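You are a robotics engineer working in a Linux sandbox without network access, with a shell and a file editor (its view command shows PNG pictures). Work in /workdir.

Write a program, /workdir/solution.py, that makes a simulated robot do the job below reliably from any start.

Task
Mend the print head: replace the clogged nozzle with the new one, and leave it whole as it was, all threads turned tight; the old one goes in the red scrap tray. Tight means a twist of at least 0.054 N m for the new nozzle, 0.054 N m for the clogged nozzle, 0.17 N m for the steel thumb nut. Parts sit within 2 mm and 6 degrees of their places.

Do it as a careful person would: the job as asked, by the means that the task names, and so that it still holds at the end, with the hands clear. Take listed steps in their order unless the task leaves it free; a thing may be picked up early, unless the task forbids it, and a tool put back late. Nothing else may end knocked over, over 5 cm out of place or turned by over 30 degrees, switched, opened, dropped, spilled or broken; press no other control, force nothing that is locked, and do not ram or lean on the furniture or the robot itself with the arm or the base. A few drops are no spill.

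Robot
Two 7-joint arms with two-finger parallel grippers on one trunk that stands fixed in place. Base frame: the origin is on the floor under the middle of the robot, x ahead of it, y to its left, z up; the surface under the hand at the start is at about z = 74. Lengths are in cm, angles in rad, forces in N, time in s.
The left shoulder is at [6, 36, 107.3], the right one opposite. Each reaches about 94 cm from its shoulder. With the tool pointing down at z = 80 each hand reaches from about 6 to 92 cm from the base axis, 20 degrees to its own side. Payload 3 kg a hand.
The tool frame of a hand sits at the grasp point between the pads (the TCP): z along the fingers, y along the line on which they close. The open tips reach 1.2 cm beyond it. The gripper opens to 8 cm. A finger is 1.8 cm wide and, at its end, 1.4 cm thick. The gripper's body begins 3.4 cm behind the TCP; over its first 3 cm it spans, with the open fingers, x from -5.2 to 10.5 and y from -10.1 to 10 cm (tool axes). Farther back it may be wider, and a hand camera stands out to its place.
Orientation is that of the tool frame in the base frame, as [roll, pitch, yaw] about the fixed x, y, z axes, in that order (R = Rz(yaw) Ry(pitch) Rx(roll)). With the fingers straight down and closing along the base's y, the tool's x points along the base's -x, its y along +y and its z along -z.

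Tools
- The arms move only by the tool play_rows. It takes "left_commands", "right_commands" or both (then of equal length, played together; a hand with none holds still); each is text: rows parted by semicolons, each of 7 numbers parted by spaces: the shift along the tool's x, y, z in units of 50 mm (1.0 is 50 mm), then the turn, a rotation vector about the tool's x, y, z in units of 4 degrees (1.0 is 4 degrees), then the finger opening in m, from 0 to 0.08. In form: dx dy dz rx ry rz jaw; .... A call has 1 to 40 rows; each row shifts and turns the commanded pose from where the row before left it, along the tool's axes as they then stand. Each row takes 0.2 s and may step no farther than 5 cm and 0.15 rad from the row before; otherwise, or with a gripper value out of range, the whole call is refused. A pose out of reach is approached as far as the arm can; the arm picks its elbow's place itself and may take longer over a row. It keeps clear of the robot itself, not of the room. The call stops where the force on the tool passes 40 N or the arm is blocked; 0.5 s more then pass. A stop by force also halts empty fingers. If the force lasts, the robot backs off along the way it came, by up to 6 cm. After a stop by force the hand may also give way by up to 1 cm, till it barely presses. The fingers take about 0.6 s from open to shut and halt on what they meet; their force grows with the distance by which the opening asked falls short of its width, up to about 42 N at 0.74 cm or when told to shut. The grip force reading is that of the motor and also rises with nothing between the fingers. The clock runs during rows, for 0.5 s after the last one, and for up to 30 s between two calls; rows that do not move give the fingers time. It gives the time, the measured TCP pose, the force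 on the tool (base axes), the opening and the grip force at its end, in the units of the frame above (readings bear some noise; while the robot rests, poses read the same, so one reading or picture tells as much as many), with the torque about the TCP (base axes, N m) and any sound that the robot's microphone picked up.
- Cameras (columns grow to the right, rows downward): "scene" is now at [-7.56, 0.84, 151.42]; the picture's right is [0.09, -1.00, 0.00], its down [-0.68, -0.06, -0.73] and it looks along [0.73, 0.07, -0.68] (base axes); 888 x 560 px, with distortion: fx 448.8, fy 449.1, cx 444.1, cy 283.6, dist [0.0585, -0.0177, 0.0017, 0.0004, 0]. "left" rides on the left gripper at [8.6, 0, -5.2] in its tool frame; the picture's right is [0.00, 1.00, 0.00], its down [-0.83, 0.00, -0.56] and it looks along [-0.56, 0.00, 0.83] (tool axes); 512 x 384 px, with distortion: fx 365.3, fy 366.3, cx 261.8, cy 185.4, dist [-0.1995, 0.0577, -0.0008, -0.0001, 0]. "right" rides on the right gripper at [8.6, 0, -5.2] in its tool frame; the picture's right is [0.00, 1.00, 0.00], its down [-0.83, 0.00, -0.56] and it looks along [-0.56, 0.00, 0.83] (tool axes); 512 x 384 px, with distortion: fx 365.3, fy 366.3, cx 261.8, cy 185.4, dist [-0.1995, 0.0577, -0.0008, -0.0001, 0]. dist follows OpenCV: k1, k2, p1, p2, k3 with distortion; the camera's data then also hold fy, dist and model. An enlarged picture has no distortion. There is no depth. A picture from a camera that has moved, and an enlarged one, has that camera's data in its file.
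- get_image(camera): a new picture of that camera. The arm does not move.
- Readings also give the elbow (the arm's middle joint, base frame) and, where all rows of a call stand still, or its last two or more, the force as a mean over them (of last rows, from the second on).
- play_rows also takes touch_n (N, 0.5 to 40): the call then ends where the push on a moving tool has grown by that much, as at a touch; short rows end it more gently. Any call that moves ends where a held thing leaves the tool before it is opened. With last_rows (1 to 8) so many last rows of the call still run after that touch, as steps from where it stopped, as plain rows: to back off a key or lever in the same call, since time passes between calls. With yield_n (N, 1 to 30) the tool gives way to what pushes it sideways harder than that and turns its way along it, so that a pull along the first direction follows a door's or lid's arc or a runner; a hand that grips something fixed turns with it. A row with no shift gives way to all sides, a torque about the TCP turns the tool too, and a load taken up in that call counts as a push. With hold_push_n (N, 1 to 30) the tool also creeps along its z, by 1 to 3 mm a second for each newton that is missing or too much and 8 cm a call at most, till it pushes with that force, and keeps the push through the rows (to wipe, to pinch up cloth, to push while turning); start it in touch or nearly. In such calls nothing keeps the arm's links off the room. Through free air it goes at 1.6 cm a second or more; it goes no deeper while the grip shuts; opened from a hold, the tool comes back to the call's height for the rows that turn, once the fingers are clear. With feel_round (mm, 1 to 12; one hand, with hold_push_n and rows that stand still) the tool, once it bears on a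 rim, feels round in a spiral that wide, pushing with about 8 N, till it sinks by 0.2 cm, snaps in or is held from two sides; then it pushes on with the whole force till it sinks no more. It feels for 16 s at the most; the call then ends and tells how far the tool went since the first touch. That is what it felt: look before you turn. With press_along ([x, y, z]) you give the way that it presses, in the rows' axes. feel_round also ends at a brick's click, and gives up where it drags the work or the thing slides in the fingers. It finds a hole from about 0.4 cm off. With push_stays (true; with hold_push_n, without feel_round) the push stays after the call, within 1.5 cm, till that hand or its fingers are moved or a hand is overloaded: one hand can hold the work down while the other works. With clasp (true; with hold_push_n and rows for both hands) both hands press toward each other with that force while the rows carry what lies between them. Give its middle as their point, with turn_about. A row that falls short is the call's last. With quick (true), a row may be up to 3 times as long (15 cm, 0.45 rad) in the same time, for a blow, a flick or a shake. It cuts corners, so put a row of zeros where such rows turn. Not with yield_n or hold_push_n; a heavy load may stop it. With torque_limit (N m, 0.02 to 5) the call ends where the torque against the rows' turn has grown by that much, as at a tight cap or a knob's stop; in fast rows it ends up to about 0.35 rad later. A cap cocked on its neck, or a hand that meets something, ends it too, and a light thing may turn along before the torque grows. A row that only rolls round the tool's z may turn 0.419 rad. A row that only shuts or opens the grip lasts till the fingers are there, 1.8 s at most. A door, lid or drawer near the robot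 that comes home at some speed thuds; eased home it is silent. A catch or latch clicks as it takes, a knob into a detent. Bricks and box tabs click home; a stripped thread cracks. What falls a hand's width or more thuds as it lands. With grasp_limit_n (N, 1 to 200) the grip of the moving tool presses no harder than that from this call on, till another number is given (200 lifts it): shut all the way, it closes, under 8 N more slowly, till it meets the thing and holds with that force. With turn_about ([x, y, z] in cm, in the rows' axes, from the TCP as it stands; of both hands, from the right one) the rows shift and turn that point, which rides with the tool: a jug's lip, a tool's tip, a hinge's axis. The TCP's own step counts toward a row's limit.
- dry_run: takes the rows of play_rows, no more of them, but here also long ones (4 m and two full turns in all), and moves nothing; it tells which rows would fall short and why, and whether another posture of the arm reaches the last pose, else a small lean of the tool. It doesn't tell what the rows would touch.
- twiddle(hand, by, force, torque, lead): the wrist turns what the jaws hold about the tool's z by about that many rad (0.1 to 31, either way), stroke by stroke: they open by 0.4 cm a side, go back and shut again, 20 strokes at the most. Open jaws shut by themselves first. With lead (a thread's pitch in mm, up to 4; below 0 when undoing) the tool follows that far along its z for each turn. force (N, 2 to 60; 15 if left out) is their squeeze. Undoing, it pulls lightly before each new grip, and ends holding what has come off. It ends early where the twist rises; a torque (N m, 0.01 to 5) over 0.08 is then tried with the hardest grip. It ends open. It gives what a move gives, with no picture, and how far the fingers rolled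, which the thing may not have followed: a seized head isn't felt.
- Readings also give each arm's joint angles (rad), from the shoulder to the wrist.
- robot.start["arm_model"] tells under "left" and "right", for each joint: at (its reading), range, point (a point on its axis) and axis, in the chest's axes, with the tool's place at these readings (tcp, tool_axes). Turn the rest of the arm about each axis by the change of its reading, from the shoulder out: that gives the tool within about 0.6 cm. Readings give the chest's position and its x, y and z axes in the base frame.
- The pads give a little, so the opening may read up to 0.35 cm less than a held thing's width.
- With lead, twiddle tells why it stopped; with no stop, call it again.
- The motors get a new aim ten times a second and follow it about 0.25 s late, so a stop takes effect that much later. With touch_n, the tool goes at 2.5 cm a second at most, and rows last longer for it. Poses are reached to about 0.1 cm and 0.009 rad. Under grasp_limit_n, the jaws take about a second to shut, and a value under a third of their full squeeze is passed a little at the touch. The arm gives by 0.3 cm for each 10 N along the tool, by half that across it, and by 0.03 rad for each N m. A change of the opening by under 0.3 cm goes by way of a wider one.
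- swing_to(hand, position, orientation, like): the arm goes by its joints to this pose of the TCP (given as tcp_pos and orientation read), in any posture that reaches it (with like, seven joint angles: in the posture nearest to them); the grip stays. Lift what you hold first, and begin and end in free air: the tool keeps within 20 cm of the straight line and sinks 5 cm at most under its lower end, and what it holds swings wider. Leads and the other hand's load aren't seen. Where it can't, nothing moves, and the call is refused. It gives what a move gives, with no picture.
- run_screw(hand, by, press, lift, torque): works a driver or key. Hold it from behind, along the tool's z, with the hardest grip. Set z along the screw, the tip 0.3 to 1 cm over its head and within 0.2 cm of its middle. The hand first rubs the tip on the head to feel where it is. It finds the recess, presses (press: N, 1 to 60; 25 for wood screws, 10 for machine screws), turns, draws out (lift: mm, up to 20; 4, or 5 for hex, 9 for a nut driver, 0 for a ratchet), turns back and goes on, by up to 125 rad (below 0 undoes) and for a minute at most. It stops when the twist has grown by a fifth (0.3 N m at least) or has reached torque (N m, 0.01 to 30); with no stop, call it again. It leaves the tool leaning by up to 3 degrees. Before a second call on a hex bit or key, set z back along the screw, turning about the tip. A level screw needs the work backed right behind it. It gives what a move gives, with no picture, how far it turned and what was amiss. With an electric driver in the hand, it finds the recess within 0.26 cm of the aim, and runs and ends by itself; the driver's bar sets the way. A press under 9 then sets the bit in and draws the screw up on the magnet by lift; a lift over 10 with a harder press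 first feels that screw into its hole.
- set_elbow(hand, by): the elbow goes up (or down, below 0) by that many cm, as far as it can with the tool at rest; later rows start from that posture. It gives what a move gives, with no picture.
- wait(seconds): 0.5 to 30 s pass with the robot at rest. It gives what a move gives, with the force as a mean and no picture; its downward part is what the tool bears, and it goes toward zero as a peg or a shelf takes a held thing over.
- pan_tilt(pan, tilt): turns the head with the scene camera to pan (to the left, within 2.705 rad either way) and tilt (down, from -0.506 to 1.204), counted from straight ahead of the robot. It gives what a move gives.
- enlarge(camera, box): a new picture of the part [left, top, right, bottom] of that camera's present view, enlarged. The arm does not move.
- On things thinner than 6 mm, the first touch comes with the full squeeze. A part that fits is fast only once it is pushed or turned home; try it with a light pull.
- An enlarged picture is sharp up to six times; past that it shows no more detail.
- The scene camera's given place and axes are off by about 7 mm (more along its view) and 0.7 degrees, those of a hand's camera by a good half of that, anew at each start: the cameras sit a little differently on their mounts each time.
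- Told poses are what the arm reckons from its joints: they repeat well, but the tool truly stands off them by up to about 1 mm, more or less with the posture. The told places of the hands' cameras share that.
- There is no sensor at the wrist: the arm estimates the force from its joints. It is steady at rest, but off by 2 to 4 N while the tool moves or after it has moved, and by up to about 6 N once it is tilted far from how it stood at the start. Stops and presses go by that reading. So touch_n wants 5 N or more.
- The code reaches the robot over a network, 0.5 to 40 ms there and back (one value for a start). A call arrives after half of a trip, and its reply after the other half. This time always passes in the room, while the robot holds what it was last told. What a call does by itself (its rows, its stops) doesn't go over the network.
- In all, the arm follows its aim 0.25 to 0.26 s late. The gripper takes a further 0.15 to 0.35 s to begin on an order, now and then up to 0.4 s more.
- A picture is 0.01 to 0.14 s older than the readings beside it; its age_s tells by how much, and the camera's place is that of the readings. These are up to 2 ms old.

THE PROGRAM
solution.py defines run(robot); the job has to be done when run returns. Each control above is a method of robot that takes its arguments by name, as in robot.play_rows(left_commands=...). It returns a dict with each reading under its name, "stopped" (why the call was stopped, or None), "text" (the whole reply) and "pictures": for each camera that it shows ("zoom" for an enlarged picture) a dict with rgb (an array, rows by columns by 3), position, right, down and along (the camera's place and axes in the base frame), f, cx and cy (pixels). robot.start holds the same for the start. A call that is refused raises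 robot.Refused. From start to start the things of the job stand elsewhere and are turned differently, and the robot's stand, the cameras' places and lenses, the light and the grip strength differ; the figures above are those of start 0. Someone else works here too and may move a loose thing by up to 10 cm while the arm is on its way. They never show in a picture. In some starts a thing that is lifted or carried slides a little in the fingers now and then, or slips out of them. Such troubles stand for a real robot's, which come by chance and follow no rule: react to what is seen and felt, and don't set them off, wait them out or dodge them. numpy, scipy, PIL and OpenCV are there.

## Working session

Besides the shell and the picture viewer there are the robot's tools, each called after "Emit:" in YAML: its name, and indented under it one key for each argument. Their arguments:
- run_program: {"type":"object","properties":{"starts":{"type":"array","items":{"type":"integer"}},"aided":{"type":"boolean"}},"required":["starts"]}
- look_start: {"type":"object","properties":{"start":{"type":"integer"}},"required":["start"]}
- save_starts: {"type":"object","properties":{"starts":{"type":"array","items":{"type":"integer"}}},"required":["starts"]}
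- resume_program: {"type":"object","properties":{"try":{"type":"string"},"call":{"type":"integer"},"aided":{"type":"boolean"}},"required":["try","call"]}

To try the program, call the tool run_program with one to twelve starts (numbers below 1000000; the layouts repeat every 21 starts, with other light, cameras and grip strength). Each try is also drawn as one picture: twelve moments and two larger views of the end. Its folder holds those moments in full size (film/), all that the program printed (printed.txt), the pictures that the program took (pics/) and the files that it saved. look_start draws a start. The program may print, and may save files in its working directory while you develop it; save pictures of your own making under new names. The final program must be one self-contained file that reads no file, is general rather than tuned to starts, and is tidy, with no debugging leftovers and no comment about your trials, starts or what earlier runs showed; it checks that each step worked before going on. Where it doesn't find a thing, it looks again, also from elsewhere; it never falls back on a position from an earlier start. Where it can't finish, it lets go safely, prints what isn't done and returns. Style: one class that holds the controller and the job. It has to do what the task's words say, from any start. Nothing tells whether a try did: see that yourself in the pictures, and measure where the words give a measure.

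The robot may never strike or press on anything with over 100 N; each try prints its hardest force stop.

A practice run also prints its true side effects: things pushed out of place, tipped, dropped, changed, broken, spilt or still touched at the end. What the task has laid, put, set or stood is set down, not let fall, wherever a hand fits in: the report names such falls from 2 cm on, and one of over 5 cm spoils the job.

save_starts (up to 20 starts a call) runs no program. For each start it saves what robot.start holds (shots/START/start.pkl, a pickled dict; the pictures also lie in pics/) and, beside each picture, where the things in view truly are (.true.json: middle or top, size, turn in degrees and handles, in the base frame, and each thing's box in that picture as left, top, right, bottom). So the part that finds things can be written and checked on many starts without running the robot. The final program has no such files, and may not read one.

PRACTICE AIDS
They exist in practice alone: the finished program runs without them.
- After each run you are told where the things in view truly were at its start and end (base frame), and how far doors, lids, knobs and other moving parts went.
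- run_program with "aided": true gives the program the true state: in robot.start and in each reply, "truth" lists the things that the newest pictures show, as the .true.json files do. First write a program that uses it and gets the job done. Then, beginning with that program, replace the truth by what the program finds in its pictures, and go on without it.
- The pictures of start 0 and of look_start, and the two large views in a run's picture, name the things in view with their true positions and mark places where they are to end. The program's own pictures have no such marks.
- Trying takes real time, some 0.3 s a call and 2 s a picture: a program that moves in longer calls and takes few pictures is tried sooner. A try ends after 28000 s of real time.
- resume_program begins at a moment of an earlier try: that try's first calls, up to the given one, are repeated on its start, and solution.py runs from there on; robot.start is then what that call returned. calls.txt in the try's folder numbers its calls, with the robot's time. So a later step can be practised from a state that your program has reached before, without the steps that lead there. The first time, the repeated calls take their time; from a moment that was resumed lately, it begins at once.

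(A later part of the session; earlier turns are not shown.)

```bash
cd /workdir && cat src/2_see.py
```

```text
    # ------------------------------------------------------------ seeing

    def look(self, camera, point=None, half=0.0):
        """An enlarged picture that reaches half cm to each side of the point; without a point, the whole view."""
        lens = self.lenses[camera]
        size = vec(*lens.rgb.shape[1::-1])
        centre, extent = size / 2, size / 2
        if point is not None:
            if camera in SIDE:
                lens.tool, lens.told = self.tool(camera)[1], compose(self.tool(camera), self.mounts[camera])
            corrected(lens, self.fixes[camera])
            extent = size / 2 * np.clip(half * pixels_per_cm(lens, point) / (size[0] / 2), 1 / 6, 1)
            centre = np.clip(project(lens, point), extent, size - extent)
        box = np.r_[np.maximum(centre - extent, 0), np.minimum(centre + extent, size)]
        picture = list(self.robot.enlarge(camera=camera, box=box.round(1).tolist())['pictures'].values())[0]
        view = make_view(picture, self.tool(camera)[1] if camera in SIDE else np.eye(3), self.fixes[camera])
        if camera in SIDE:
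            view.blockers = [(gripper(round(self.width(camera), 1)), self.tool(camera))]
        return view

    def in_sight(self, target, stations, without=None):
        """From which of the stations the hand's camera sees the point past the known things."""
        eyes = np.array([to_world(pose_of(station), self.mounts[self.hand][0]) for station in stations])
        return ~hidden(self.bodies(without), eyes, np.tile(target, (len(eyes), 1)))

    def in_frame(self, target, stations):
        """From which of the stations the point lies well within the hand camera's picture, above the fingers."""
        x, y, z = np.array([to_local(compose(pose_of(station), self.mounts[self.hand]), target) for station in stations]).T
        return (np.abs(x) < 0.45 * z) & (y > -0.35 * z) & (y < 0.15 * z)

    def face(self, target, bearings, away, pitch=0, roll=0):
        """Turns the hand's camera on a point, from one of the bearings (degrees); gives the one taken or None."""
        outward = heading(target - self.shoulder(self.hand))
        place, axes = self.mounts[self.hand]
        options = []
        for (rank, bearing), farther, back, lean in product(enumerate(bearings), (0, 3, 6, 10), (0, 3, 6, 10, 15), (0, 20)):
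            angles = outward + bearing * DEG * SIDE[self.hand], pitch * DEG, roll * DEG
            angles += lean * DEG * vec(0, -np.cos(bearing * DEG), np.sin(bearing * DEG * SIDE[self.hand]))
            position = (target - attitude(*angles) @ (place + (away + farther) * axes[:, 2])
                        - back * turn(outward * UP)[:, 0])
            options.append((0.1 * (rank + farther + back + lean / 2), self.hand, station_at(position, *angles), bearing))
        stations = [option[2] for option in options]
        faults = 2.0 * ~self.in_sight(target, stations) + 30 * ~self.in_frame(target, stations)
        plan = self.choose([(cost + fault, *rest) for (cost, *rest), fault in zip(options, faults)],
                           self.obstacles(self.width(), load=True))
        return plan.extra if plan and plan.cost < 6 and plan.gap > 0.5 and self.travel(plan.station) else None

    def engage(self, hand):
        if hand not in self.calibrated:
            self.calibrate(hand)
        self.take_over(hand)

    def turn_to(self, point):
        """Puts the other hand to work if the point is out of this one's reach."""
        spare = {hand: self.spare_reach(hand, station_at(point)) for hand in SIDE}
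        if not self.held and spare[self.hand] < min(-2, max(spare.values()) - 3):
            self.engage(max(spare, key=spare.get))

    def scan(self, view, thing, upright_only=False):
        """Where the thing may be in this view: (score, pose), the best first."""
        view, found = behind(view, self.bodies(thing)), []
        ways = [(grip_height(thing, spin), spin) for spin in orientations(thing, thing.tilts[:1 if upright_only else None])]
        for pixel in seeds(view, thing, self.head[0][2] + thing.grip[2]):
            for level in self.levels(thing, view, pixel):
                spot = on_plane(view, pixel, level + 1.2)
                reach = min(np.linalg.norm((spot - self.shoulder(hand))[:2]) for hand in SIDE)
                if len(found) < 45 and reach < 98 and self.charted_gap(spot[None])[0] > -3 - thing.size / 2:
                    poses = [placed(thing, on_plane(view, pixel, level + height), spin) for height, spin in ways]
                    found.append(search(view, thing, poses, 0.35 * thing.size))
        return sorted(found, key=lambda item: -item[0])

    def spot(self, camera, view, thing, upright_only=False):
        """Takes a closer picture of each likely place in the view; gives the poses that hold up, the best first."""
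        tried, found = [], []
        for score, pose in self.scan(view, thing, upright_only):
            centre = to_world(pose, thing.grip)
            if score < LIKELY / 3 or len(tried) == 5 or found and best_of(found)[0] > SURE:
                break
            if all(np.linalg.norm(centre - other) > thing.size / 2 for other in tried + self.ruled_out):
                tried.append(centre)
                found += self.scan(self.look(camera, centre, 2 + 1.3 * thing.size), thing, upright_only)[:1]
        return [pose for score, pose in sorted(found, key=lambda item: -item[0]) if score > LIKELY]

    def find_head(self):
        for hand in SIDE:
            self.hand = hand
            self.rest()
        self.hand = None
        head, (pan, tilt) = assembly(self.mounted), self.now['head pan, tilt']
        for swing in (0, 0.5, -0.5):
            if swing:
                self.now = self.robot.pan_tilt(pan=pan + swing, tilt=tilt)
                self.lenses['scene'] = make_view(self.robot.get_image(camera='scene')['pictures']['scene'])
            lens = self.lenses['scene']
            found = [pose for score, pose in self.scan(self.look('scene', on_plane(lens, lens.centre, BENCH), 70), head)
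                     if score > 0.15]
            for pose in sorted(found, key=lambda pose: np.linalg.norm(pose[0][:2])):
                view = self.look('scene', pose[0], 48)
                score, pose = search(view, head, [spun(head, pose, a * DEG * UP) for a in range(-15, 16, 5)], 2)
                if score > 0.22:
                    self.head = fit([view], head, pose, (1, 1, 0, 0, 0, 0.2), reaches=(0.6, 0.3, 0.15))[1]
                    return view
        raise RuntimeError('the print head was not found')

    def survey(self):
        """Finds the head and the loose things, chooses the main hand and calibrates it."""
        view = self.find_head()
        self.draw_chart(view)
        for thing in (TRAY, NEW):
            for pose in self.spot('scene', view, thing, upright_only=True)[:1]:
                self.lies[thing.name] = pose
        self.draw_chart(view)
        self.main = max(SIDE, key=lambda hand: min(self.spare_reach(hand, station_at(self.seat(part, 3)[0]))
                                                   for part in (NEW, NUT)))
        rough = self.head[0]
        self.calibrate(self.main)
        self.touch_head()
        shift = self.head[0] - rough
        self.fixes['scene'][:3] = shift
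        self.lies = {name: (position + shift, axes) for name, (position, axes) in self.lies.items()}
        self.draw_chart(corrected(view, self.fixes['scene']))
        self.set_jaw(4.0)
        if TRAY.name not in self.lies:
            self.find(TRAY)
        if NEW.name not in self.lies or not self.examine(NEW, self.lies.pop(NEW.name)):
            self.find(NEW)
        self.draw_chart(view)

    def calibrate(self, hand):
        """Sees the head from many sides, and finds both its pose and the hand camera's error from that."""
        self.take_over(hand)
        self.set_jaw(4.0)
        head, views, poses = assembly(self.mounted), [], []
        for bearing, away, pitch, roll in ((0, 24, 0, 0), (-80, 15, -10, 0), (-40, 23, -15, 0), (20, 23, -15, -15),
                                           (50, 14, 0, 10), (100, 23, 0, 15), (160, 15, 15, -10), (185, 23, 30, 0)):
            target = to_world(self.head, vec(0, -1, 5))
            if self.face(target + 4 * UP, [bearing], away - 4, pitch, roll) is None:
                continue
            view = self.look(hand, target, 9 if views else 14)
            score, pose = search(view, head, [spun(head, self.head, a * DEG * UP) for a in (0, -6, 6)], 3 if views else 6)
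            share, pose = fit([view], head, pose, (1, 1, 1, 0.02, 0.02, 0.1), reaches=(0.6, 0.4, 0.2, 0.1))
            if score > 0.15 and share > 0.35:
                if not views and not self.calibrated:
                    self.head = np.r_[pose[0][:2], self.head[0][2]], turn(heading(pose[1][:, 0]) * UP)
                views.append(view)
                poses.append(pose)
        if len(views) < 4:
            raise RuntimeError('the print head could not be measured')
        self.fixes[hand], pose = adjust(views, head, poses, self.head, 0.02 if self.calibrated else 0.3)
        if not self.calibrated:
            self.head = pose
        self.calibrated.add(hand)

    def touch_head(self):
        """Touches the top of the nut to learn the height of the head better than pictures tell it."""
        top = self.seat(NUT, NUT.solids[:, 7].max())[0]
        station = station_at(top + 1.2 * UP, self.stroke_middle(NUT))
        station[:3] -= turn(heading(top - self.shoulder(self.hand)) * UP)[:, 0] * 0.4
        self.set_jaw(0.3)
        self.travel(raised(station, 2))
        rise = self.lower(station, 5, 1.5)
        self.glide(raised(station, rise + 2))
        if abs(rise) > 1:
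            raise RuntimeError('the thumb nut was not where it was seen')
        self.head = self.head[0] + rise * UP, self.head[1]
        self.fixes[self.hand][2] -= rise

    def check_head(self, view):
        """Corrects the head's place for the arm's present posture."""
        if self.held:
            view = behind(view, [(self.held.part, self.load_pose())])
        share, pose = fit([view], assembly(self.mounted), self.head, (0.05, 0.05, 0, 0, 0, 0.001), reaches=(0.2, 0.1, 0.06))
        if share > 0.3:
            self.head = pose

    def check_load(self, view):
        """Measures how the part sits between the fingers; tells whether it was seen there."""
        part, tool = self.held.part, self.tool()
        pose = compose(tool, squared(part, self.held.pose, self.width()))
        freedom = 0.1, 0.03, 0.15, 0.015 + 0.5 * max(0, self.width() - part.width), 0.06, 0.02 * (part is DUCT)
        best = fit([view], part, pose, freedom, tool[1], (0.15, 0.1, 0.06))
        for tilt, down in product((0, -10, 10), (0, 0.3, 0.6, -0.3)) if best[0] < 0.75 else ():
            position, axes = spun(part, pose, tilt * DEG * tool[1][:, 1])
            other = fit([view], part, (position - down * UP, axes), freedom, tool[1], (0.25, 0.12, 0.06))
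            best = other if other[0] > best[0] + 0.05 else best
        if best[0] > 0.45:
            self.held.pose = relative(tool, best[1])
        return best[0] > 0.45

    def seen_seated(self, part, rise=0.0):
        """Looks whether the part sits level in its seat, at about this rise."""
        pose = self.seat(part, rise)
        view = self.look(self.hand, to_world(pose, part.grip), 3 + 0.4 * part.size)
        share, seen = fit([behind(view, self.bodies(part))], part, pose, (0.02, 0.02, 0.2, 0.02, 0.02, 0))
        return share > 0.55 and abs(seen[0][2] - pose[0][2]) < 0.25 and seen[1][2, 2] > np.cos(5 * DEG)

    def close_look(self, thing, radius, share_wanted):
        """Looks at a loose thing where it is thought to be and corrects its pose; tells whether it is there."""
        pose = self.lies[thing.name]
        view = behind(self.look(self.hand, to_world(pose, thing.grip), radius + 1.5 + 0.6 * thing.size), self.bodies(thing))
        is_round = thing.size < 5 and abs(pose[1][2, 2]) > 0.95
        poses = [spun(thing, pose, a * DEG * UP) for a in ((0,) if is_round else (0, -7, 7, -14, 14))]
        share, pose = best_of(fit([view], thing, start, (0.3, 0.3, 0, 0, 0, 0 if is_round else 0.1))
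                              for start in (pose, search(view, thing, poses, radius)[1]))
        if share > share_wanted and search(view, thing, [pose], 0.1)[0] > LIKELY / 2:
            self.lies[thing.name] = pose
            return True
        self.mislay(thing)
        return False

    def mislay(self, thing):
        self.missing[thing.name] = to_world(self.lies.pop(thing.name), thing.grip)

    def outlooks(self, last):
        """Yields (camera, view): over the last place, from the head, and then from all round the print head."""
        self.turn_to(last)
        for bearings in ((0, 40, -40), (150, 110, 180)):
            if self.face(last, bearings, 24, 10) is not None:
                yield self.hand, self.look(self.hand)
        self.rest()
        yield 'scene', self.look('scene', self.head[0], 48)
        for x, y in ((-12, -24), (8, -24), (8, -8), (-12, -8), (-12, 8), (8, 8), (8, 24), (-12, 24)):
            if self.face(to_world(self.head, vec(x, y, 0)), (120, 150, 90, 180), 27, 25) is not None:
                yield self.hand, self.look(self.hand)

    def find(self, thing):
        """Looks for a thing that is not where it was, and learns how it rests."""
        last = self.missing.pop(thing.name, self.head[0])
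        last = np.r_[last[:2], self.head[0][2] + 2]
        self.ruled_out = []
        if not self.held:
            self.set_jaw(4.0)
        if thing is not TRAY and np.linalg.norm((last - self.seat(thing)[0])[:2]) < 3:
            if self.examine(thing, self.seat(thing, thing.turns * thing.lead)):
                return
        for camera, view in self.outlooks(last):
            for pose in self.spot(camera, view, thing):
                if thing is TRAY:
                    self.lies[thing.name] = pose
                if thing is TRAY or self.examine(thing, pose):
                    return
                self.ruled_out.append(to_world(pose, thing.grip))
        raise RuntimeError('the %s was not found' % thing.name)

    def examine(self, part, pose):
        """Sees a part from two sides to tell just where and which way up it is; tells whether it is there at all."""
        self.turn_to(to_world(pose, part.grip))
        for bearings in ((20, 60, -20, 100, -60, 140, 180), (160, 120, -40, 80, 0, 40, -80)):
            centre, views = to_world(pose, part.grip), []
            for _ in range(2):
                bearing = self.face(centre, bearings, 15 + 0.4 * part.size)
                if bearing is None:
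                    return False
                views.append(behind(self.look(self.hand, centre, 4 + 0.5 * part.size), self.bodies()))
                bearings = sorted(bearings, key=lambda other: abs(abs(other - bearing) - 100))[:3]
            confidence, pose = locate(views, part, centre)
            if not 0.35 < confidence < 0.6:
                break
        if confidence > 0.5:
            self.lies[part.name] = pose
        return confidence > 0.5
```

```bash
cd /workdir && cat src/3_job.py
```

```text
    # ------------------------------------------------------------ handling

    def seat(self, part, rise=0.0):
        return to_world(self.head, part.seat + rise * UP), self.head[1]

    def grasps(self, part, pose, hands, attitudes, holds):
        """Options for choose: each attitude with each hold, which shifts the part across and out of the fingers."""
        centre, options = to_world(pose, part.grip), []
        floor = to_world(pose, wire(part, 0.3))[:, 2].min() + 0.17
        seen = self.in_sight(centre, [station_at(centre + 4.5 * UP, *angles) for angles in attitudes], part)
        for (yaw, pitch, roll), clear in zip(attitudes, seen):
            axes = attitude(yaw, pitch, roll)
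            upright = upright_pitch(pose[1][:, 2] @ axes)
            tips = np.abs(axes[2]) @ vec(0.95, part.opening / 2 + 1.4, 1.2)
            cost = 0.2 * abs(pitch) + 0.3 * (abs(roll) > 0.01) + 2.5 * abs(roll) + 2 * (not clear)
            cost += sum(3 * max(0, 1 - angle_between(axes, miss) / 0.6) for miss in self.misses)
            if part is not OLD:
                cost += (0.6 * (abs(upright) > 0.05) + 0.7 * abs(upright)
                         + 5 * abs(upright - np.clip(upright, *vec(*part.span) * DEG)))
            for aside, out in holds:
                position = centre - axes @ vec(aside, 0, part.depth + out)
                position[2] = max(position[2], floor + tips)
                hold = purchase(part, relative((position, axes), pose))
                options += [(cost + abs(aside) + 2 * out + 8 * max(0, 0.6 - hold) + 2.5 * (hand != self.main)
                             + 0.1 * self.unwound(hand, centre, yaw)[1], hand, station_at(position, yaw, pitch, roll), None)
                            for hand in hands if hold > 0.3]
        return options

    def plan_grasp(self, part, near=None):
        """The best way to take a loose part: a coarse search, unless a plan is at hand, and a fine one round it."""
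        pose, obstacles = self.lies[part.name], self.obstacles(part.opening, part)
        yaws = grip_yaws(part, pose)
        if near is None:
            attitudes = list(product(yaws, np.arange(-30, 51, 10) * DEG, np.arange(-20, 21, 10) * DEG))
            near = self.choose(self.grasps(part, pose, SIDE, attitudes, [(0, 0), (0.45, 0.2), (-0.45, 0.2)]), obstacles)
        if near is None:
            return None
        yaw, pitch, roll = near.station[3:]
        steps = vec(0, -5, 5) * DEG
        yaws = yaw + steps if len(yaws) > 2 else [min(yaws, key=lambda other: abs(wrap(other - yaw)))]
        attitudes = list(product(yaws, pitch + steps, np.clip(roll + steps, -20 * DEG, 20 * DEG)))
        holds = list(product((0, 0.3, -0.3, 0.55, -0.55), (0, 0.2)))
        plan = self.choose(self.grasps(part, pose, [near.hand], attitudes, holds), obstacles)
        return plan if plan and plan.gap > 0 else None

    def placings(self, point, pitch, yaws, resting=True):
        """Options for choose that bring the held part to rest on a point, or else its grip point there."""
        part, pose = self.held.part, self.held.pose
        centre, roll = to_world(pose, part.grip), -np.arcsin(pose[1][1, 2])
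        if resting:
            point = point - UP * ((to_world(pose, wire(part, 0.3)) - centre) @ attitude(0, pitch, roll)[2]).min()
        now = self.station()[3]
        return [(0.1 * abs(self.unwound(self.hand, point, yaw)[0] - now), self.hand,
                 station_at(point - attitude(yaw, pitch, roll) @ centre, yaw, pitch, roll), None) for yaw in yaws]

    def close_on(self, part, pose):
        """Shuts the fingers on a part that rests in this pose; tells whether they hold it."""
        self.set_jaw(0.0, part.squeeze)
        pose = relative(self.tool(), pose)
        if not part.width - 0.25 < self.width() < np.ptp(to_world(pose, wire(part, 0.3))[:, 1]) + 0.2:
            return False
        self.held = Record(part=part, pose=squared(part, pose, self.width()), width=self.width())
        self.lies.pop(part.name, None)
        return True

    def grip_unchanged(self):
        return self.held.part.width - 0.3 < self.width() < self.held.width + 0.25

    def let_go(self):
        """Opens the fingers and leaves upward; gives the pose in which the part was left."""
        part, pose, self.held = self.held.part, self.load_pose(), None
        self.set_jaw(part.opening)
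        self.glide(raised(self.station(), 3.5), 0.75)
        return pose

    def pick_up(self, part, just_found):
        """Takes a loose part; tells whether the hand holds it."""
        plan = None
        for height, radius in ((8, 2.5), (3.5, 0.8)):
            plan = self.plan_grasp(part, plan)
            if plan is None or len(self.misses) > 3:
                return self.drag(part)
            self.engage(plan.hand)
            self.set_jaw(part.opening)
            before = self.lies[part.name]
            if not self.travel(raised(plan.station, height)):
                return self.miss(part, plan.station)
            if not self.close_look(part, radius, 0.35 if just_found else 0.55):
                return self.miss(part, plan.station) if just_found else False
        pose = self.lies[part.name]
        station = plan.station + station_at(to_world(pose, part.grip) - to_world(before, part.grip),
                                            Rotation.from_matrix(pose[1] @ before[1].T).as_rotvec()[2])
        self.settle(raised(station, 3.5), 0.05)
        if self.lower(station, 7) < 0.15:
            self.settle(station)
            if self.close_on(part, pose):
                self.misses = []
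                self.glide(raised(station, 3.5), 0.5)
                return bool(self.held)
        return self.miss(part, station)

    def miss(self, part, station):
        """Backs off after a grasp that failed, and notes to try another."""
        self.misses.append(attitude(*station[3:]))
        self.set_jaw(part.opening)
        self.glide(raised(self.station(), 4), 1.0)
        if part.name in self.lies:
            self.mislay(part)
        return False

    def drag(self, part):
        """Draws a part that the fingers do not get round toward open bench, with the shut fingertips on top of it."""
        pose, self.misses = self.lies[part.name], []
        top = np.r_[to_world(pose, part.grip)[:2], to_world(pose, wire(part, 0.3))[:, 2].max()]
        spots = [spot for _, spot in self.free_spots(part)[:30]]

        def hindrance(way):
            points = np.r_[top[:2], self.head[0][2] + 1.5] + np.outer(np.linspace(0.2, 1, 5), way)
            gaps = [distance(thing.solids, to_local(place, points)) for thing, place in self.bodies(part)]
            gap = np.min(gaps + [self.charted_gap(points)], 0)
            return 0.3 * np.linalg.norm(spots - points[-1], axis=1).mean() - gap.mean() + 5 * max(0, 0.5 - gap.min())

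        leans = vec(0, -20, 20) * DEG
        for way in sorted((6 * turn(yaw * UP)[:, 0] for yaw in YAWS[::2]), key=hindrance)[:6]:
            options = [(abs(pitch) + abs(roll) + 10 * aside + 2.5 * (hand != self.main), hand,
                        station_at(top + aside * way - 1.1 * attitude(yaw, pitch, roll)[:, 2], yaw, pitch, roll), None)
                       for hand, yaw, pitch, roll, aside in product(SIDE, YAWS, leans, leans, (0, 0.08))]
            plan = self.choose(options, self.obstacles(0.3, part), (0 * way, way / 2, way))
            if plan and plan.cost < 8 and plan.gap > -0.1:
                self.engage(plan.hand)
                self.set_jaw(0.3)
                if self.travel(raised(plan.station, 3)) and abs(self.lower(plan.station, 5, 0.8)) < 0.7:
                    self.press(between(self.station(), self.station() + station_at(way), 0.5), 5)
                self.glide(raised(self.station(), 4), 1.0)
                self.mislay(part)
                return False
        raise RuntimeError('there is no room to take the %s' % part.name)

    def lower_load(self, station, beyond):
        """Carries the part over a station and lowers it; gives how far above the station it stopped, or None."""
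        if self.travel(raised(station, 1.5)) and self.held:
            left = self.lower(station, 5, beyond)
            if self.held:
                return left
        self.glide(raised(self.station(), 2), 1.0)
        return None

    def free_spots(self, part):
        """Pairs of (cost, point) for the pieces of bare bench round the head that have room for the part."""
        spots = to_world(self.head, np.moveaxis(np.mgrid[-32:32:0.5, -32:32:0.5, 0:1][..., 0], 0, -1))
        bare = np.uint8(sample(self.chart.view, self.chart.bare, spots, 0))
        bench = cv2.fillConvexPoly(0 * bare, cv2.convexHull(cv2.findNonZero(bare)), 1)
        margins, edges = (0.5 * distance_transform_edt(np.pad(mask, 1))[1:-1:3, 1:-1:3].ravel() - part.size / 2
                          for mask in (bare, bench))
        spots = spots[::3, ::3].reshape(-1, 3)
        gaps = np.min([distance(thing.solids, to_local(pose, spots)) for thing, pose in self.bodies()], 0) - part.size / 2
        costs = (0.12 * np.linalg.norm(spots - self.head[0], axis=1) + 0.03 * np.linalg.norm(spots, axis=1)
                 + 0.3 * np.maximum(0, 4 - margins) + 0.6 * np.maximum(0, 5 - gaps) + 0.25 * np.maximum(0, 12 - edges))
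        return [(costs[k], spots[k]) for k in costs.argsort() if margins[k] > 0.5 and gaps[k] > 2]

    def park(self):
        """Sets the held part on free bench and tells whether it stands there.

        Where the hand cannot stand it up, a nozzle is laid flat, and a stouter part is left to tip toward upright.
        """
        part = self.held.part
        upright = upright_pitch(self.held.pose[1][:, 2])
        if part in (OLD, NEW):
            pitches = [upright, upright - np.sign(upright) * np.pi / 2]
        else:
            pitches = [upright, *np.clip(upright, *vec(*part.span) * DEG) * vec(1, 0.85, 0.7)]
        options = [(cost + more + 6 * abs(pitch - upright), *rest) for cost, spot in self.free_spots(part)[:100]
                   for pitch in pitches if -0.9 < pitch < 1.45 for more, *rest in self.placings(spot, pitch, YAWS)]
        plan = self.choose(options, self.obstacles(part.opening))
        if plan is None or plan.gap < 0:
            raise RuntimeError('there is no room to put the %s down' % part.name)
        left = self.lower_load(plan.station, 0.8)
        if left is None:
            return False
        sure = self.grip_unchanged() and abs(left) < 0.5 and abs(plan.station[4] - upright) < 0.1
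        position, axes = self.let_go()
        self.lies[part.name] = np.r_[position[:2], self.head[0][2]], turn(heading(axes[:, 0]) * UP)
        if not sure:
            self.mislay(part)
        return sure

    def approach_seat(self, part, station):
        """Brings the open fingers round a mounted part, by way of a look at the head."""
        self.take_over(self.main)
        self.set_jaw(part.opening)
        for _ in range(3):
            self.travel(raised(station, 3.5))
            before = self.head[0]
            self.check_head(self.look(self.hand, self.seat(part)[0], 6))
            station = station + station_at(self.head[0] - before)
            self.settle(raised(station, 3.5), 0.06)
            if self.lower(station, 7) < 0.15:
                self.settle(station)
                return station
        raise RuntimeError('the fingers do not get round the %s' % part.name)

    def pull_off(self, part):
        attitudes = [(yaw, 0, 0) for yaw in grip_yaws(part, self.seat(part))]
        plan = self.choose(self.grasps(part, self.seat(part), [self.main], attitudes, [(0, 0)]),
                           self.obstacles(part.opening, part))
        if plan is None:
            raise RuntimeError('the %s is out of reach' % part.name)
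        station = self.approach_seat(part, plan.station)
        if not self.close_on(part, self.seat(part)):
            raise RuntimeError('the %s could not be gripped' % part.name)
        self.mounted.remove(part)
        self.glide(raised(station, part.entry + 1.5), 0.3)

    # ------------------------------------------------------------ threads

    def stroke_middle(self, part):
        """The yaw halfway through a stroke: the fingers pass the duct's ring, and the wrist stays in its range."""
        centre = self.seat(part)[0]
        across = [self.unwound(self.main, centre, heading(self.head[1][:, 0]) + a * DEG) for a in (90, -90)]
        return min(across, key=lambda item: item[1])[0]

    def stroke_start(self, part, sense, rise):
        centre = to_world(self.seat(part, rise), part.grip) + self.felt
        return station_at(centre + part.depth * UP, self.stroke_middle(part) - sense * part.stroke / 2)

    def stroke(self, part, sense, rise, press=0.0):
        """Grips the part and turns it one stroke; sense 1 undoes. How it drags the hand tells where its axis is."""
        start = self.stroke_start(part, sense, rise)
        self.believe_reading()
        pressed = [raised(start, -press)] if press else []
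        end = raised(start, -press) + station_at(0 * UP, sense * part.stroke)
        way = [start, start] + pressed + between(raised(start, -press), end, 1, 0.41)
        if self.play(way, [part.opening] + [0.0] * (len(way) - 1), grasp_limit_n=part.wrench):
            drag = np.eye(3) - np.outer(attitude(end[3])[:, 0], attitude(start[3])[:, 0])
            self.felt += 0.4 * np.clip(np.linalg.solve(drag, self.tool()[0] - end[:3]), -0.1, 0.1) * [1, 1, 0]
        return abs(self.width() - part.width) < 0.25

    def wind_back(self, part, sense):
        here = self.station()
        ends = [station_at(here[:3], yaw) for yaw in (here[3], self.stroke_start(part, sense, 0)[3])]
        self.play([here] + between(*ends, 1, 0.41), part.opening)

    def follows(self):
        """Pulls lightly, and tells whether the part in the fingers comes along."""
        here, low = self.station(), self.tool()[0][2]
        for pull in (0.2, 0.45):
            self.glide(raised(here, pull), 0.1)
            if self.tool()[0][2] - low < pull - 0.13:
                self.glide(here, 0.15)
                return False
        return True

    def unscrew(self, part):
        thread, step = part.turns * part.lead, part.lead * part.stroke / (2 * np.pi)
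        self.approach_seat(part, self.stroke_start(part, 1, 0))
        for count in range(int(2 * thread / step)):
            if not self.stroke(part, 1, min(count * step, thread)):
                self.mounted.remove(part)
                self.lies[part.name] = self.seat(part)
                return self.miss(part, self.station())
            if (count + 1.5) * step > thread:
                carried = squared(part, relative(self.tool(), self.seat(part, thread)), part.width)
                if self.follows():
                    self.mounted.remove(part)
                    self.held = Record(part=part, pose=carried, width=part.width)
                    self.glide(raised(self.station(), part.entry + 1), 0.3)
                    return
            self.wind_back(part, 1)
        raise RuntimeError('the %s does not come off' % part.name)

    def tighten(self, part):
        """Turns the part home till its teeth are seen to stay while the fingers slip; tells whether they do."""
        thread, step = part.turns * part.lead, part.lead * part.stroke / (2 * np.pi)
        self.approach_seat(part, self.stroke_start(part, -1, thread))
        before, still = None, 0
        for count in range(int(2 * thread / step)):
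            gripped = self.stroke(part, -1, max(thread - count * step, 0), 0.06 if count < 4 else 0)
            self.wind_back(part, -1)
            if gripped and (count + 4) * step >= thread:
                view = self.look(self.hand, to_world(self.seat(part), part.grip), 2.5)
                teeth = knurl(view, part, fit([view], part, self.seat(part), (0.1, 0.1, 0, 0, 0, 0))[1])
                still = still + 1 if before is not None and abs(np.angle(teeth / before)) < 1 else 0
                before = teeth
            if not gripped or still >= 2 and (count - 1) * step >= thread:
                break
        self.glide(raised(self.station(), 3.5), 1.0)
        return still >= 2 and self.seen_seated(part)

    # ------------------------------------------------------------ the job

    def seatings(self, rise, yaws):
        """Options for choose that hold the part upright over its seat."""
        part, axes = self.held.part, self.held.pose[1]
        pitch = upright_pitch(axes[:, 2])
        if part is DUCT:
            yaws = [heading(self.head[1][:, 0]) - heading(attitude(0, pitch, -np.arcsin(axes[1, 2])) @ axes[:, 0])]
        return self.placings(to_world(self.seat(part, rise), part.grip), pitch, yaws, resting=False)

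    def set_in(self):
        """Lowers the held part into its seat and lets it go; tells whether it went in."""
        part = self.held.part
        thread, over = part.turns * part.lead, part.entry + 0.5
        plan = self.choose(self.seatings(thread + 0.5 * (part is NEW), YAWS), self.obstacles(part.opening))
        if not plan or plan.gap < 0.05 or not part.span[0] - 6 < plan.station[4] / DEG < part.span[1] + 6:
            return False
        yaw = plan.station[3]
        for nudge in NUDGES:
            if not self.held or not self.travel(self.seating(over, yaw)) or not self.held:
                return False
            view = self.look(self.hand, self.seat(part, over)[0], 3.5 + 0.4 * part.size)
            if not self.grip_unchanged() or not self.check_load(view):
                return False
            self.check_head(view)
            above, station = (self.seating(rise, yaw) + station_at(turn(yaw * UP)[:, :2] @ nudge)
                              for rise in (over - 0.2, thread))
            self.glide(above, 1.0)
            self.settle(above, 0.04)
            left = self.lower(station, 7 if part is COVER else 5, 0.4) if self.held else 0
            if self.held and not part.lead and part.slack < left < 1.3:
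                self.press([self.station()] * 2, 10, feel_round=3)
                left = self.tool()[0][2] - station[2]
            if self.held and left < part.slack:
                self.lies[part.name] = self.let_go()
                if self.seen_seated(part, thread):
                    return True
                self.mislay(part)
                return False
            self.glide(raised(above, 0.4), 0.5)
        return False

    def seating(self, rise, yaw):
        station = self.seatings(rise, [yaw])[0][2]
        station[3] = self.unwound(self.hand, station[:3], station[3])[0]
        return station

    def scrap(self):
        """Lays the held part in the tray; tells whether it is there."""
        part = self.held.part
        upright = upright_pitch(self.held.pose[1][:, 2])
        for _ in range(4):
            if TRAY.name not in self.lies:
                self.find(TRAY)
            if not self.held:
                return False
            before = self.lies[TRAY.name][0]
            plan = self.choose([(cost + 2 * abs(np.cos(pitch - upright)) + 0.3 * abs(pitch - 0.4), *rest)
                                for pitch in vec(-25, 0, 25, 35) * DEG
                                for cost, *rest in self.placings(before + 0.4 * UP, pitch, YAWS)], self.obstacles(part.opening))
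            if plan is None or plan.gap < 0:
                raise RuntimeError('the scrap tray is out of reach')
            if self.travel(raised(plan.station, 4)) and self.close_look(TRAY, 3, 0.3) and self.held:
                left = self.lower_load(plan.station + station_at(self.lies[TRAY.name][0] - before), 0.1)
                if left is not None and left < 1.2:
                    self.let_go()
                    return True
        return False

    def take_off(self, part):
        if part.lead:
            self.unscrew(part)
        else:
            self.pull_off(part)
        for _ in range(ATTEMPTS):
            if not self.held:
                self.find(part)
                if self.put_away(part):
                    return
            if (self.held or self.pick_up(part, True)) and (self.scrap() if part is OLD else self.park()):
                return
        raise RuntimeError('the %s could not be put away' % part.name)

    def put_away(self, part):
        """Whether a part that has slipped may stay where it is: the clogged nozzle in the tray, others off the head."""
        centre = to_world(self.lies[part.name], part.grip)
        if part is OLD:
            return TRAY.name in self.lies and (np.abs(to_local(self.lies[TRAY.name], centre)) < (4, 5, 2)).all()
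        return distance(FRAME.solids, to_local(self.head, centre)) > part.size / 2

    def in_seat(self, part):
        shift, spin = relative(self.seat(part, part.turns * part.lead), self.lies[part.name])
        return np.linalg.norm(shift) < 0.25 and spin[2, 2] > np.cos(5 * DEG) and (part is not DUCT or spin[0, 0] > 0.99)

    def put_on(self, part):
        for _ in range(ATTEMPTS):
            sought = not self.held and part.name not in self.lies
            if sought:
                self.find(part)
            if sought and self.in_seat(part) or (self.held or self.pick_up(part, sought)) and self.set_in():
                del self.lies[part.name]
                self.mounted.append(part)
                if not part.lead or self.tighten(part):
                    return
                self.unscrew(part)
            elif self.held:
                self.park()
        raise RuntimeError('the %s does not go into its seat' % part.name)

    def steps(self):
        return ([('survey the bench', self.survey)]
                + [('take off the ' + part.name, partial(self.take_off, part)) for part in (NUT, DUCT, COVER, OLD)]
                + [('put on the ' + part.name, partial(self.put_on, part)) for part in (NEW, COVER, DUCT, NUT)]
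                + [('clear the hands', self.rest)])

    def give_up(self):
        """Sets down what the hand holds, and takes the hand out of the way."""
        if self.hand is None:
            return
        self.aim[self.hand] = self.tool()
        for _ in range(2):
            if self.held:
                self.park()
        if not self.held:
            self.set_jaw(min(self.width() + 1, 8.0))
            self.glide(raised(self.station(), 4), 1.0)
            self.rest()

    def work(self):
        steps = self.steps()
        for done, (_, step) in enumerate(steps):
            try:
                step()
            except (RuntimeError, self.robot.Refused) as trouble:
                print('Stopped: %s. Not done: %s.' % (trouble, '; '.join(name for name, _ in steps[done:])))
                with suppress(RuntimeError, self.robot.Refused):
                    self.give_up()
                return
        print('The nozzle is changed and the print head is together again.')


def run(robot):
    Repair(robot).work()
```

```bash
cd /workdir && cat dev/hook.py; cat dev/lg.sh
```

```text
# ================= dev harness =================
import pickle as _pk, time as _t, traceback as _tb, base64 as _b64, zlib as _z, sys as _sys
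np.set_printoptions(precision=2, suppress=True, linewidth=200)
_log = open('log.txt', 'w')
def L(*a):
    print(*a, file=_log); _log.flush()
def _short(x):
    if not x: return ''
    return 'TOUCH' if 'as much as was as' in x else 'SLIP' if 'left the tool' in x else x[:200]
class Proxy:
    def __init__(s, robot, n0=0):
        s.__dict__.update(r=robot, n=n0, truth={}, t=0, job=None)
    def __getattr__(s, name):
        f = getattr(s.r, name)
        if name in ('start', 'Refused'): return f
        def g(**kw):
            o = f(**kw); s.n += 1; s.t = o.get('time', s.t)
            if 'truth' in o and o.get('pictures'):
                s.truth = {}
                for t in o['truth']:
                    if 'centre' in t or 'top' in t: s.truth[t['name']] = t
            if name == 'play_rows':
                h = 'left' if 'left_commands' in kw else 'right'
                odd = {k: v for k, v in o.items() if k in ('heard',) or 'reach' in k}
                if o['stopped'] or odd or VERBOSE:
                    L('   #%d t%.0f' % (s.n, s.t), _sys._getframe(3).f_code.co_name, _sys._getframe(4).f_code.co_name, o[h+'_tcp_pos'], 'F', o[h+'_wrist_force'], 'w', o[h+'_gripper_width'], 'T', o[h+'_torque'][2], _short(o['stopped']), str(odd)[:400] if odd else '')
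            return o
        return g
_TN = {'thumb nut': 'steel thumb nut', 'heater cover': 'silicone heater cover', 'scrap tray': 'red scrap tray'}
def _tru(job, thing):
    t = job.robot.truth.get(_TN.get(thing.name, thing.name))
    return t and (t.get('centre', t.get('top')), t.get('yaw'), t.get('tilt'))
def _est(thing, pose):
    c = to_world(pose, vec(0.45, -0.8, 1) if thing is DUCT else thing.solids[:, 7].max() / 2 * UP)
    return '%s yaw %.0f tilt %.1f' % (c, heading(pose[1][:, 0]) / DEG - 90, np.arccos(np.clip(pose[1][2, 2], -1, 1)) / DEG)
_search, _fit, _knurl = search, fit, knurl
_J = []
def search(view, thing, poses, radius):
    r = _search(view, thing, poses, radius); who = _sys._getframe(1).f_code.co_name
    if who not in ('scan', 'locate', 'judged', '<listcomp>'): L('      search', who.replace('close_look', 'close_look' if radius > 0.1 else 'verify'), thing.name, '%.2f' % r[0])
    return r
def fit(views, thing, pose, *a, **k):
    r = _fit(views, thing, pose, *a, **k); job = _J[0]; who = _sys._getframe(1).f_code.co_name.replace('<genexpr>', 'look')
    if who in ('judged', '<listcomp>'): return r
    if who == 'check_load' and k.get('x', a[-1])[0] > 0.2: return r
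    L('      fit', who, thing.name, 'v%s' % getattr(views[-1], 'id', '?'), '%.2f' % r[0], 'moved', to_world(r[1], thing.grip) - to_world(pose, thing.grip),
      _est(thing, r[1]), 'TRUE', _tru(job, thing))
    _pk.dump((thing, pose, r[1], a, k, views[-1].pose, views[-1].blockers), open('fit_%s_%s.pkl' % (getattr(views[-1], 'id', 'x'), thing.name.split()[0]), 'wb'))
    return r
_best = locate
def locate(views, part, rough):
    r = _best(views, part, rough); L('      stance', part.name, [v.id for v in views], '%.2f' % r[0], _est(part, r[1]), 'axis', r[1][1][:, 2], 'TRUE', _tru(_J[0], part))
    _pk.dump((part.name, rough, [v.id for v in views], [v.blockers for v in views]), open('stance_%d.pkl' % views[-1].id, 'wb')); return r
def knurl(view, part, pose):
    r = _knurl(view, part, pose); L('      knurl %.3f %.0f' % (abs(r), np.angle(r) / DEG)); return r
class Dev(Repair):
    def look(s, camera, point=None, half=0.0):
        v = Repair.look(s, camera, point, half); v.id = s.robot.n
        _pk.dump(dict(jpg=cv2.imencode('.png', v.rgb[..., ::-1])[1], told=v.told, tool=v.tool, f=v.f, centre=v.centre, fix=s.fixes[camera].copy(), camera=camera,
                      blockers=v.blockers, truth=s.robot.truth, head=s.head, mounted=[p.name for p in s.mounted], lies=dict(s.lies), held=s.held,
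                      who=_sys._getframe(1).f_code.co_name, now={k: x for k, x in s.now.items() if k not in ('pictures', 'truth', 'text')}), open('view_%d.pkl' % v.id, 'wb'))
        return v
    def scan(s, view, thing, *a, **k):
        r = Repair.scan(s, view, thing, *a, **k)
        L('      scan', thing.name, 'v%s' % view.id, len(r), ['%.2f %s' % (sc, _est(thing, p)) for sc, p in r[:3]], 'TRUE', _tru(s, thing)); return r
    def choose(s, options, obstacles, *a):
        t = _t.time(); r = Repair.choose(s, options, obstacles, *a)
        L('    choose', _sys._getframe(1).f_code.co_name, len(options), r and '%s %s yaw %.0f pitch %.0f roll %.0f cost %.2f room %s spare %.1f' % (r.hand, r.station[:3], r.station[3] / DEG, r.station[4] / DEG, r.station[5] / DEG, r.cost, np.array(s.room(r.station, obstacles)), s.spare_reach(r.hand, r.station)), '%.1fs' % (_t.time() - t)); return r
def _trace(name):
    def f(s, *a, **k):
        L('  >', name, '#%d t%.0f' % (s.robot.n, s.robot.t), *[x.name for x in a if hasattr(x, 'name')])
        r = getattr(Repair, name)(s, *a, **k)
        if name == 'calibrate' or name == 'touch_head': L('    fix', s.fixes[s.hand][:3], s.fixes[s.hand][3:] / DEG, 'head', s.head[0], '%.2f' % (heading(s.head[1][:, 0]) / DEG))
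        if name == 'check_load' and s.held: L('      load', _est(s.held.part, s.load_pose()))
        if isinstance(r, (bool, np.bool_, float)): L('  <', name, r)
        return r
    setattr(Dev, name, f)
for _n in 'calibrate touch_head find examine miss pick_up park set_in scrap unscrew tighten pull_off follows lower press drag let_go close_on seen_seated put_away check_load'.split():
    if hasattr(Repair, _n): _trace(_n)
def _events():
    x = open('log.txt').read()
    print({k: x.count(v) for k, v in dict(drops='DROPPED', injected='INJECT', finds='> find', misses='> miss', parks='> park', setins='> set_in', drags='> drag', presses='> press', reach='out of reach').items() if v in x})
def _dropped(s):
    r = Repair.dropped(s)
    if r: L('  DROPPED', '#%d' % s.robot.n, s.missing)
    return r
Dev.dropped = _dropped
_count = {}
def _play(s, stations, jaws=None, **o):
    if s.held and _sys._getframe(1).f_code.co_name == 'travel': L('    carry', s.held.part.name, len(stations), 'top %.0f' % max(x[2] for x in stations))
    if DROPS and s.held and not o and len(stations) > 4 and jaws is None and _sys._getframe(1).f_code.co_name == 'travel':
        part = s.held.part
        if _count.get(part.name, 0) < 2 and _J[1].random() < DROPS:
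            _count[part.name] = _count.get(part.name, 0) + 1
            k = int(_J[1].integers(0, len(stations) - 1)); way = list(stations[:k + 3])
            way += [way[-1]] * (k + 9 - len(way))
            L('  INJECT', part.name, way[k][:3])
            Repair.play(s, way, [0] * k + [part.opening + 0.5] * 3 + [0] * 6)
            return False
    return Repair.play(s, stations, jaws, **o)
Dev.play = _play
def _state(job):
    d = {k: v for k, v in vars(job).items() if k != 'robot'}
    d['mounted'] = [p.name for p in job.mounted]; d['now'] = None
    return d
def run(robot):
    px = Proxy(robot, RESUME[2] if RESUME else 0); t0 = _t.time()
    if RESUME:
        job = Dev.__new__(Dev); vars(job).update(_pk.loads(_z.decompress(_b64.b64decode(RESUME[0])))); job.robot = px; job.now = robot.start
        job.mounted = [THINGS[n] for n in job.mounted]
    else: job = Dev(px)
    _J[:] = [job, np.random.default_rng(int(abs(robot.start['left_tcp_pos'][0]) * 1000) + SEED)]
    for i, (name, step) in enumerate(job.steps()):
        if RESUME and i < RESUME[1]: continue
        if i >= UNTIL: break
        L('==', i, name, '#%d t%.0f real %.0f' % (px.n, px.t, _t.time() - t0))
        _pk.dump((px.n, _state(job)), open('state_%d.pkl' % i, 'wb'))
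        try: step()
        except Exception as e:
            L(_tb.format_exc()); print('FAILED', name, '#%d' % px.n, repr(e)[:150]); _events(); job.give_up(); return
    if EXTRA: EXTRA(job)
    _events(); print('done #%d t%.0f real %.0f' % (px.n, px.t, _t.time() - t0))
#!/bin/bash
# lg.sh dir [from-step] [width] [to-step]
grep -v "glide settle\|set_jaw\|wind_back\|> lower\|> let_go\|> close_on\|glide let_go\|fit calibrate\|search calibrate\|search close_look\|> seen_seated\|choose face\|> examine\|< examine True\|> put_away\|> check_load\|< check_load True\|< seen_seated True\|< close_on True\|follows\|fit tighten\|knurl\|  load \[\|fit check_head\|> pick_up\|< pick_up True\|< miss\|> set_in\|> press\|< drag\|choose plan_grasp 270\|carry\|scan .*\['0.[012]\|scan .* 0 \[\]" /workdir/runs/$1/log.txt | awk '!/^   #/ || /SLIP|heard|stopped|reach/' | sed -n "/^== ${2:-}/,/^== ${4:-99}/p" | sed "s/  */ /g; s/print head/head/; s/TRUE None//; s/\(lower -\?[0-9]*\.[0-9][0-9]\)[0-9e-]*/\1/; s/', '.*'\] TRUE/ TRUE/; s/new nozzle/NEW/; s/clogged nozzle/OLD/; s/thumb nut/NUT/; s/heater cover/COVER/; s/cooling duct/DUCT/; s/moved \[[^]]*\] //; s/ [0-9.]*s$//; s/axis \[[^]]*\] //; s/\([0-9]\.[0-9]\)[0-9]\([] ]\)/\1\2/g; s/\[ /[/g" | grep -v "< lower -\?0.0" | awk '/fit look/{ if (prev==$4) next; prev=$4 } {print}' | cut -c1-${3:-190}
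```

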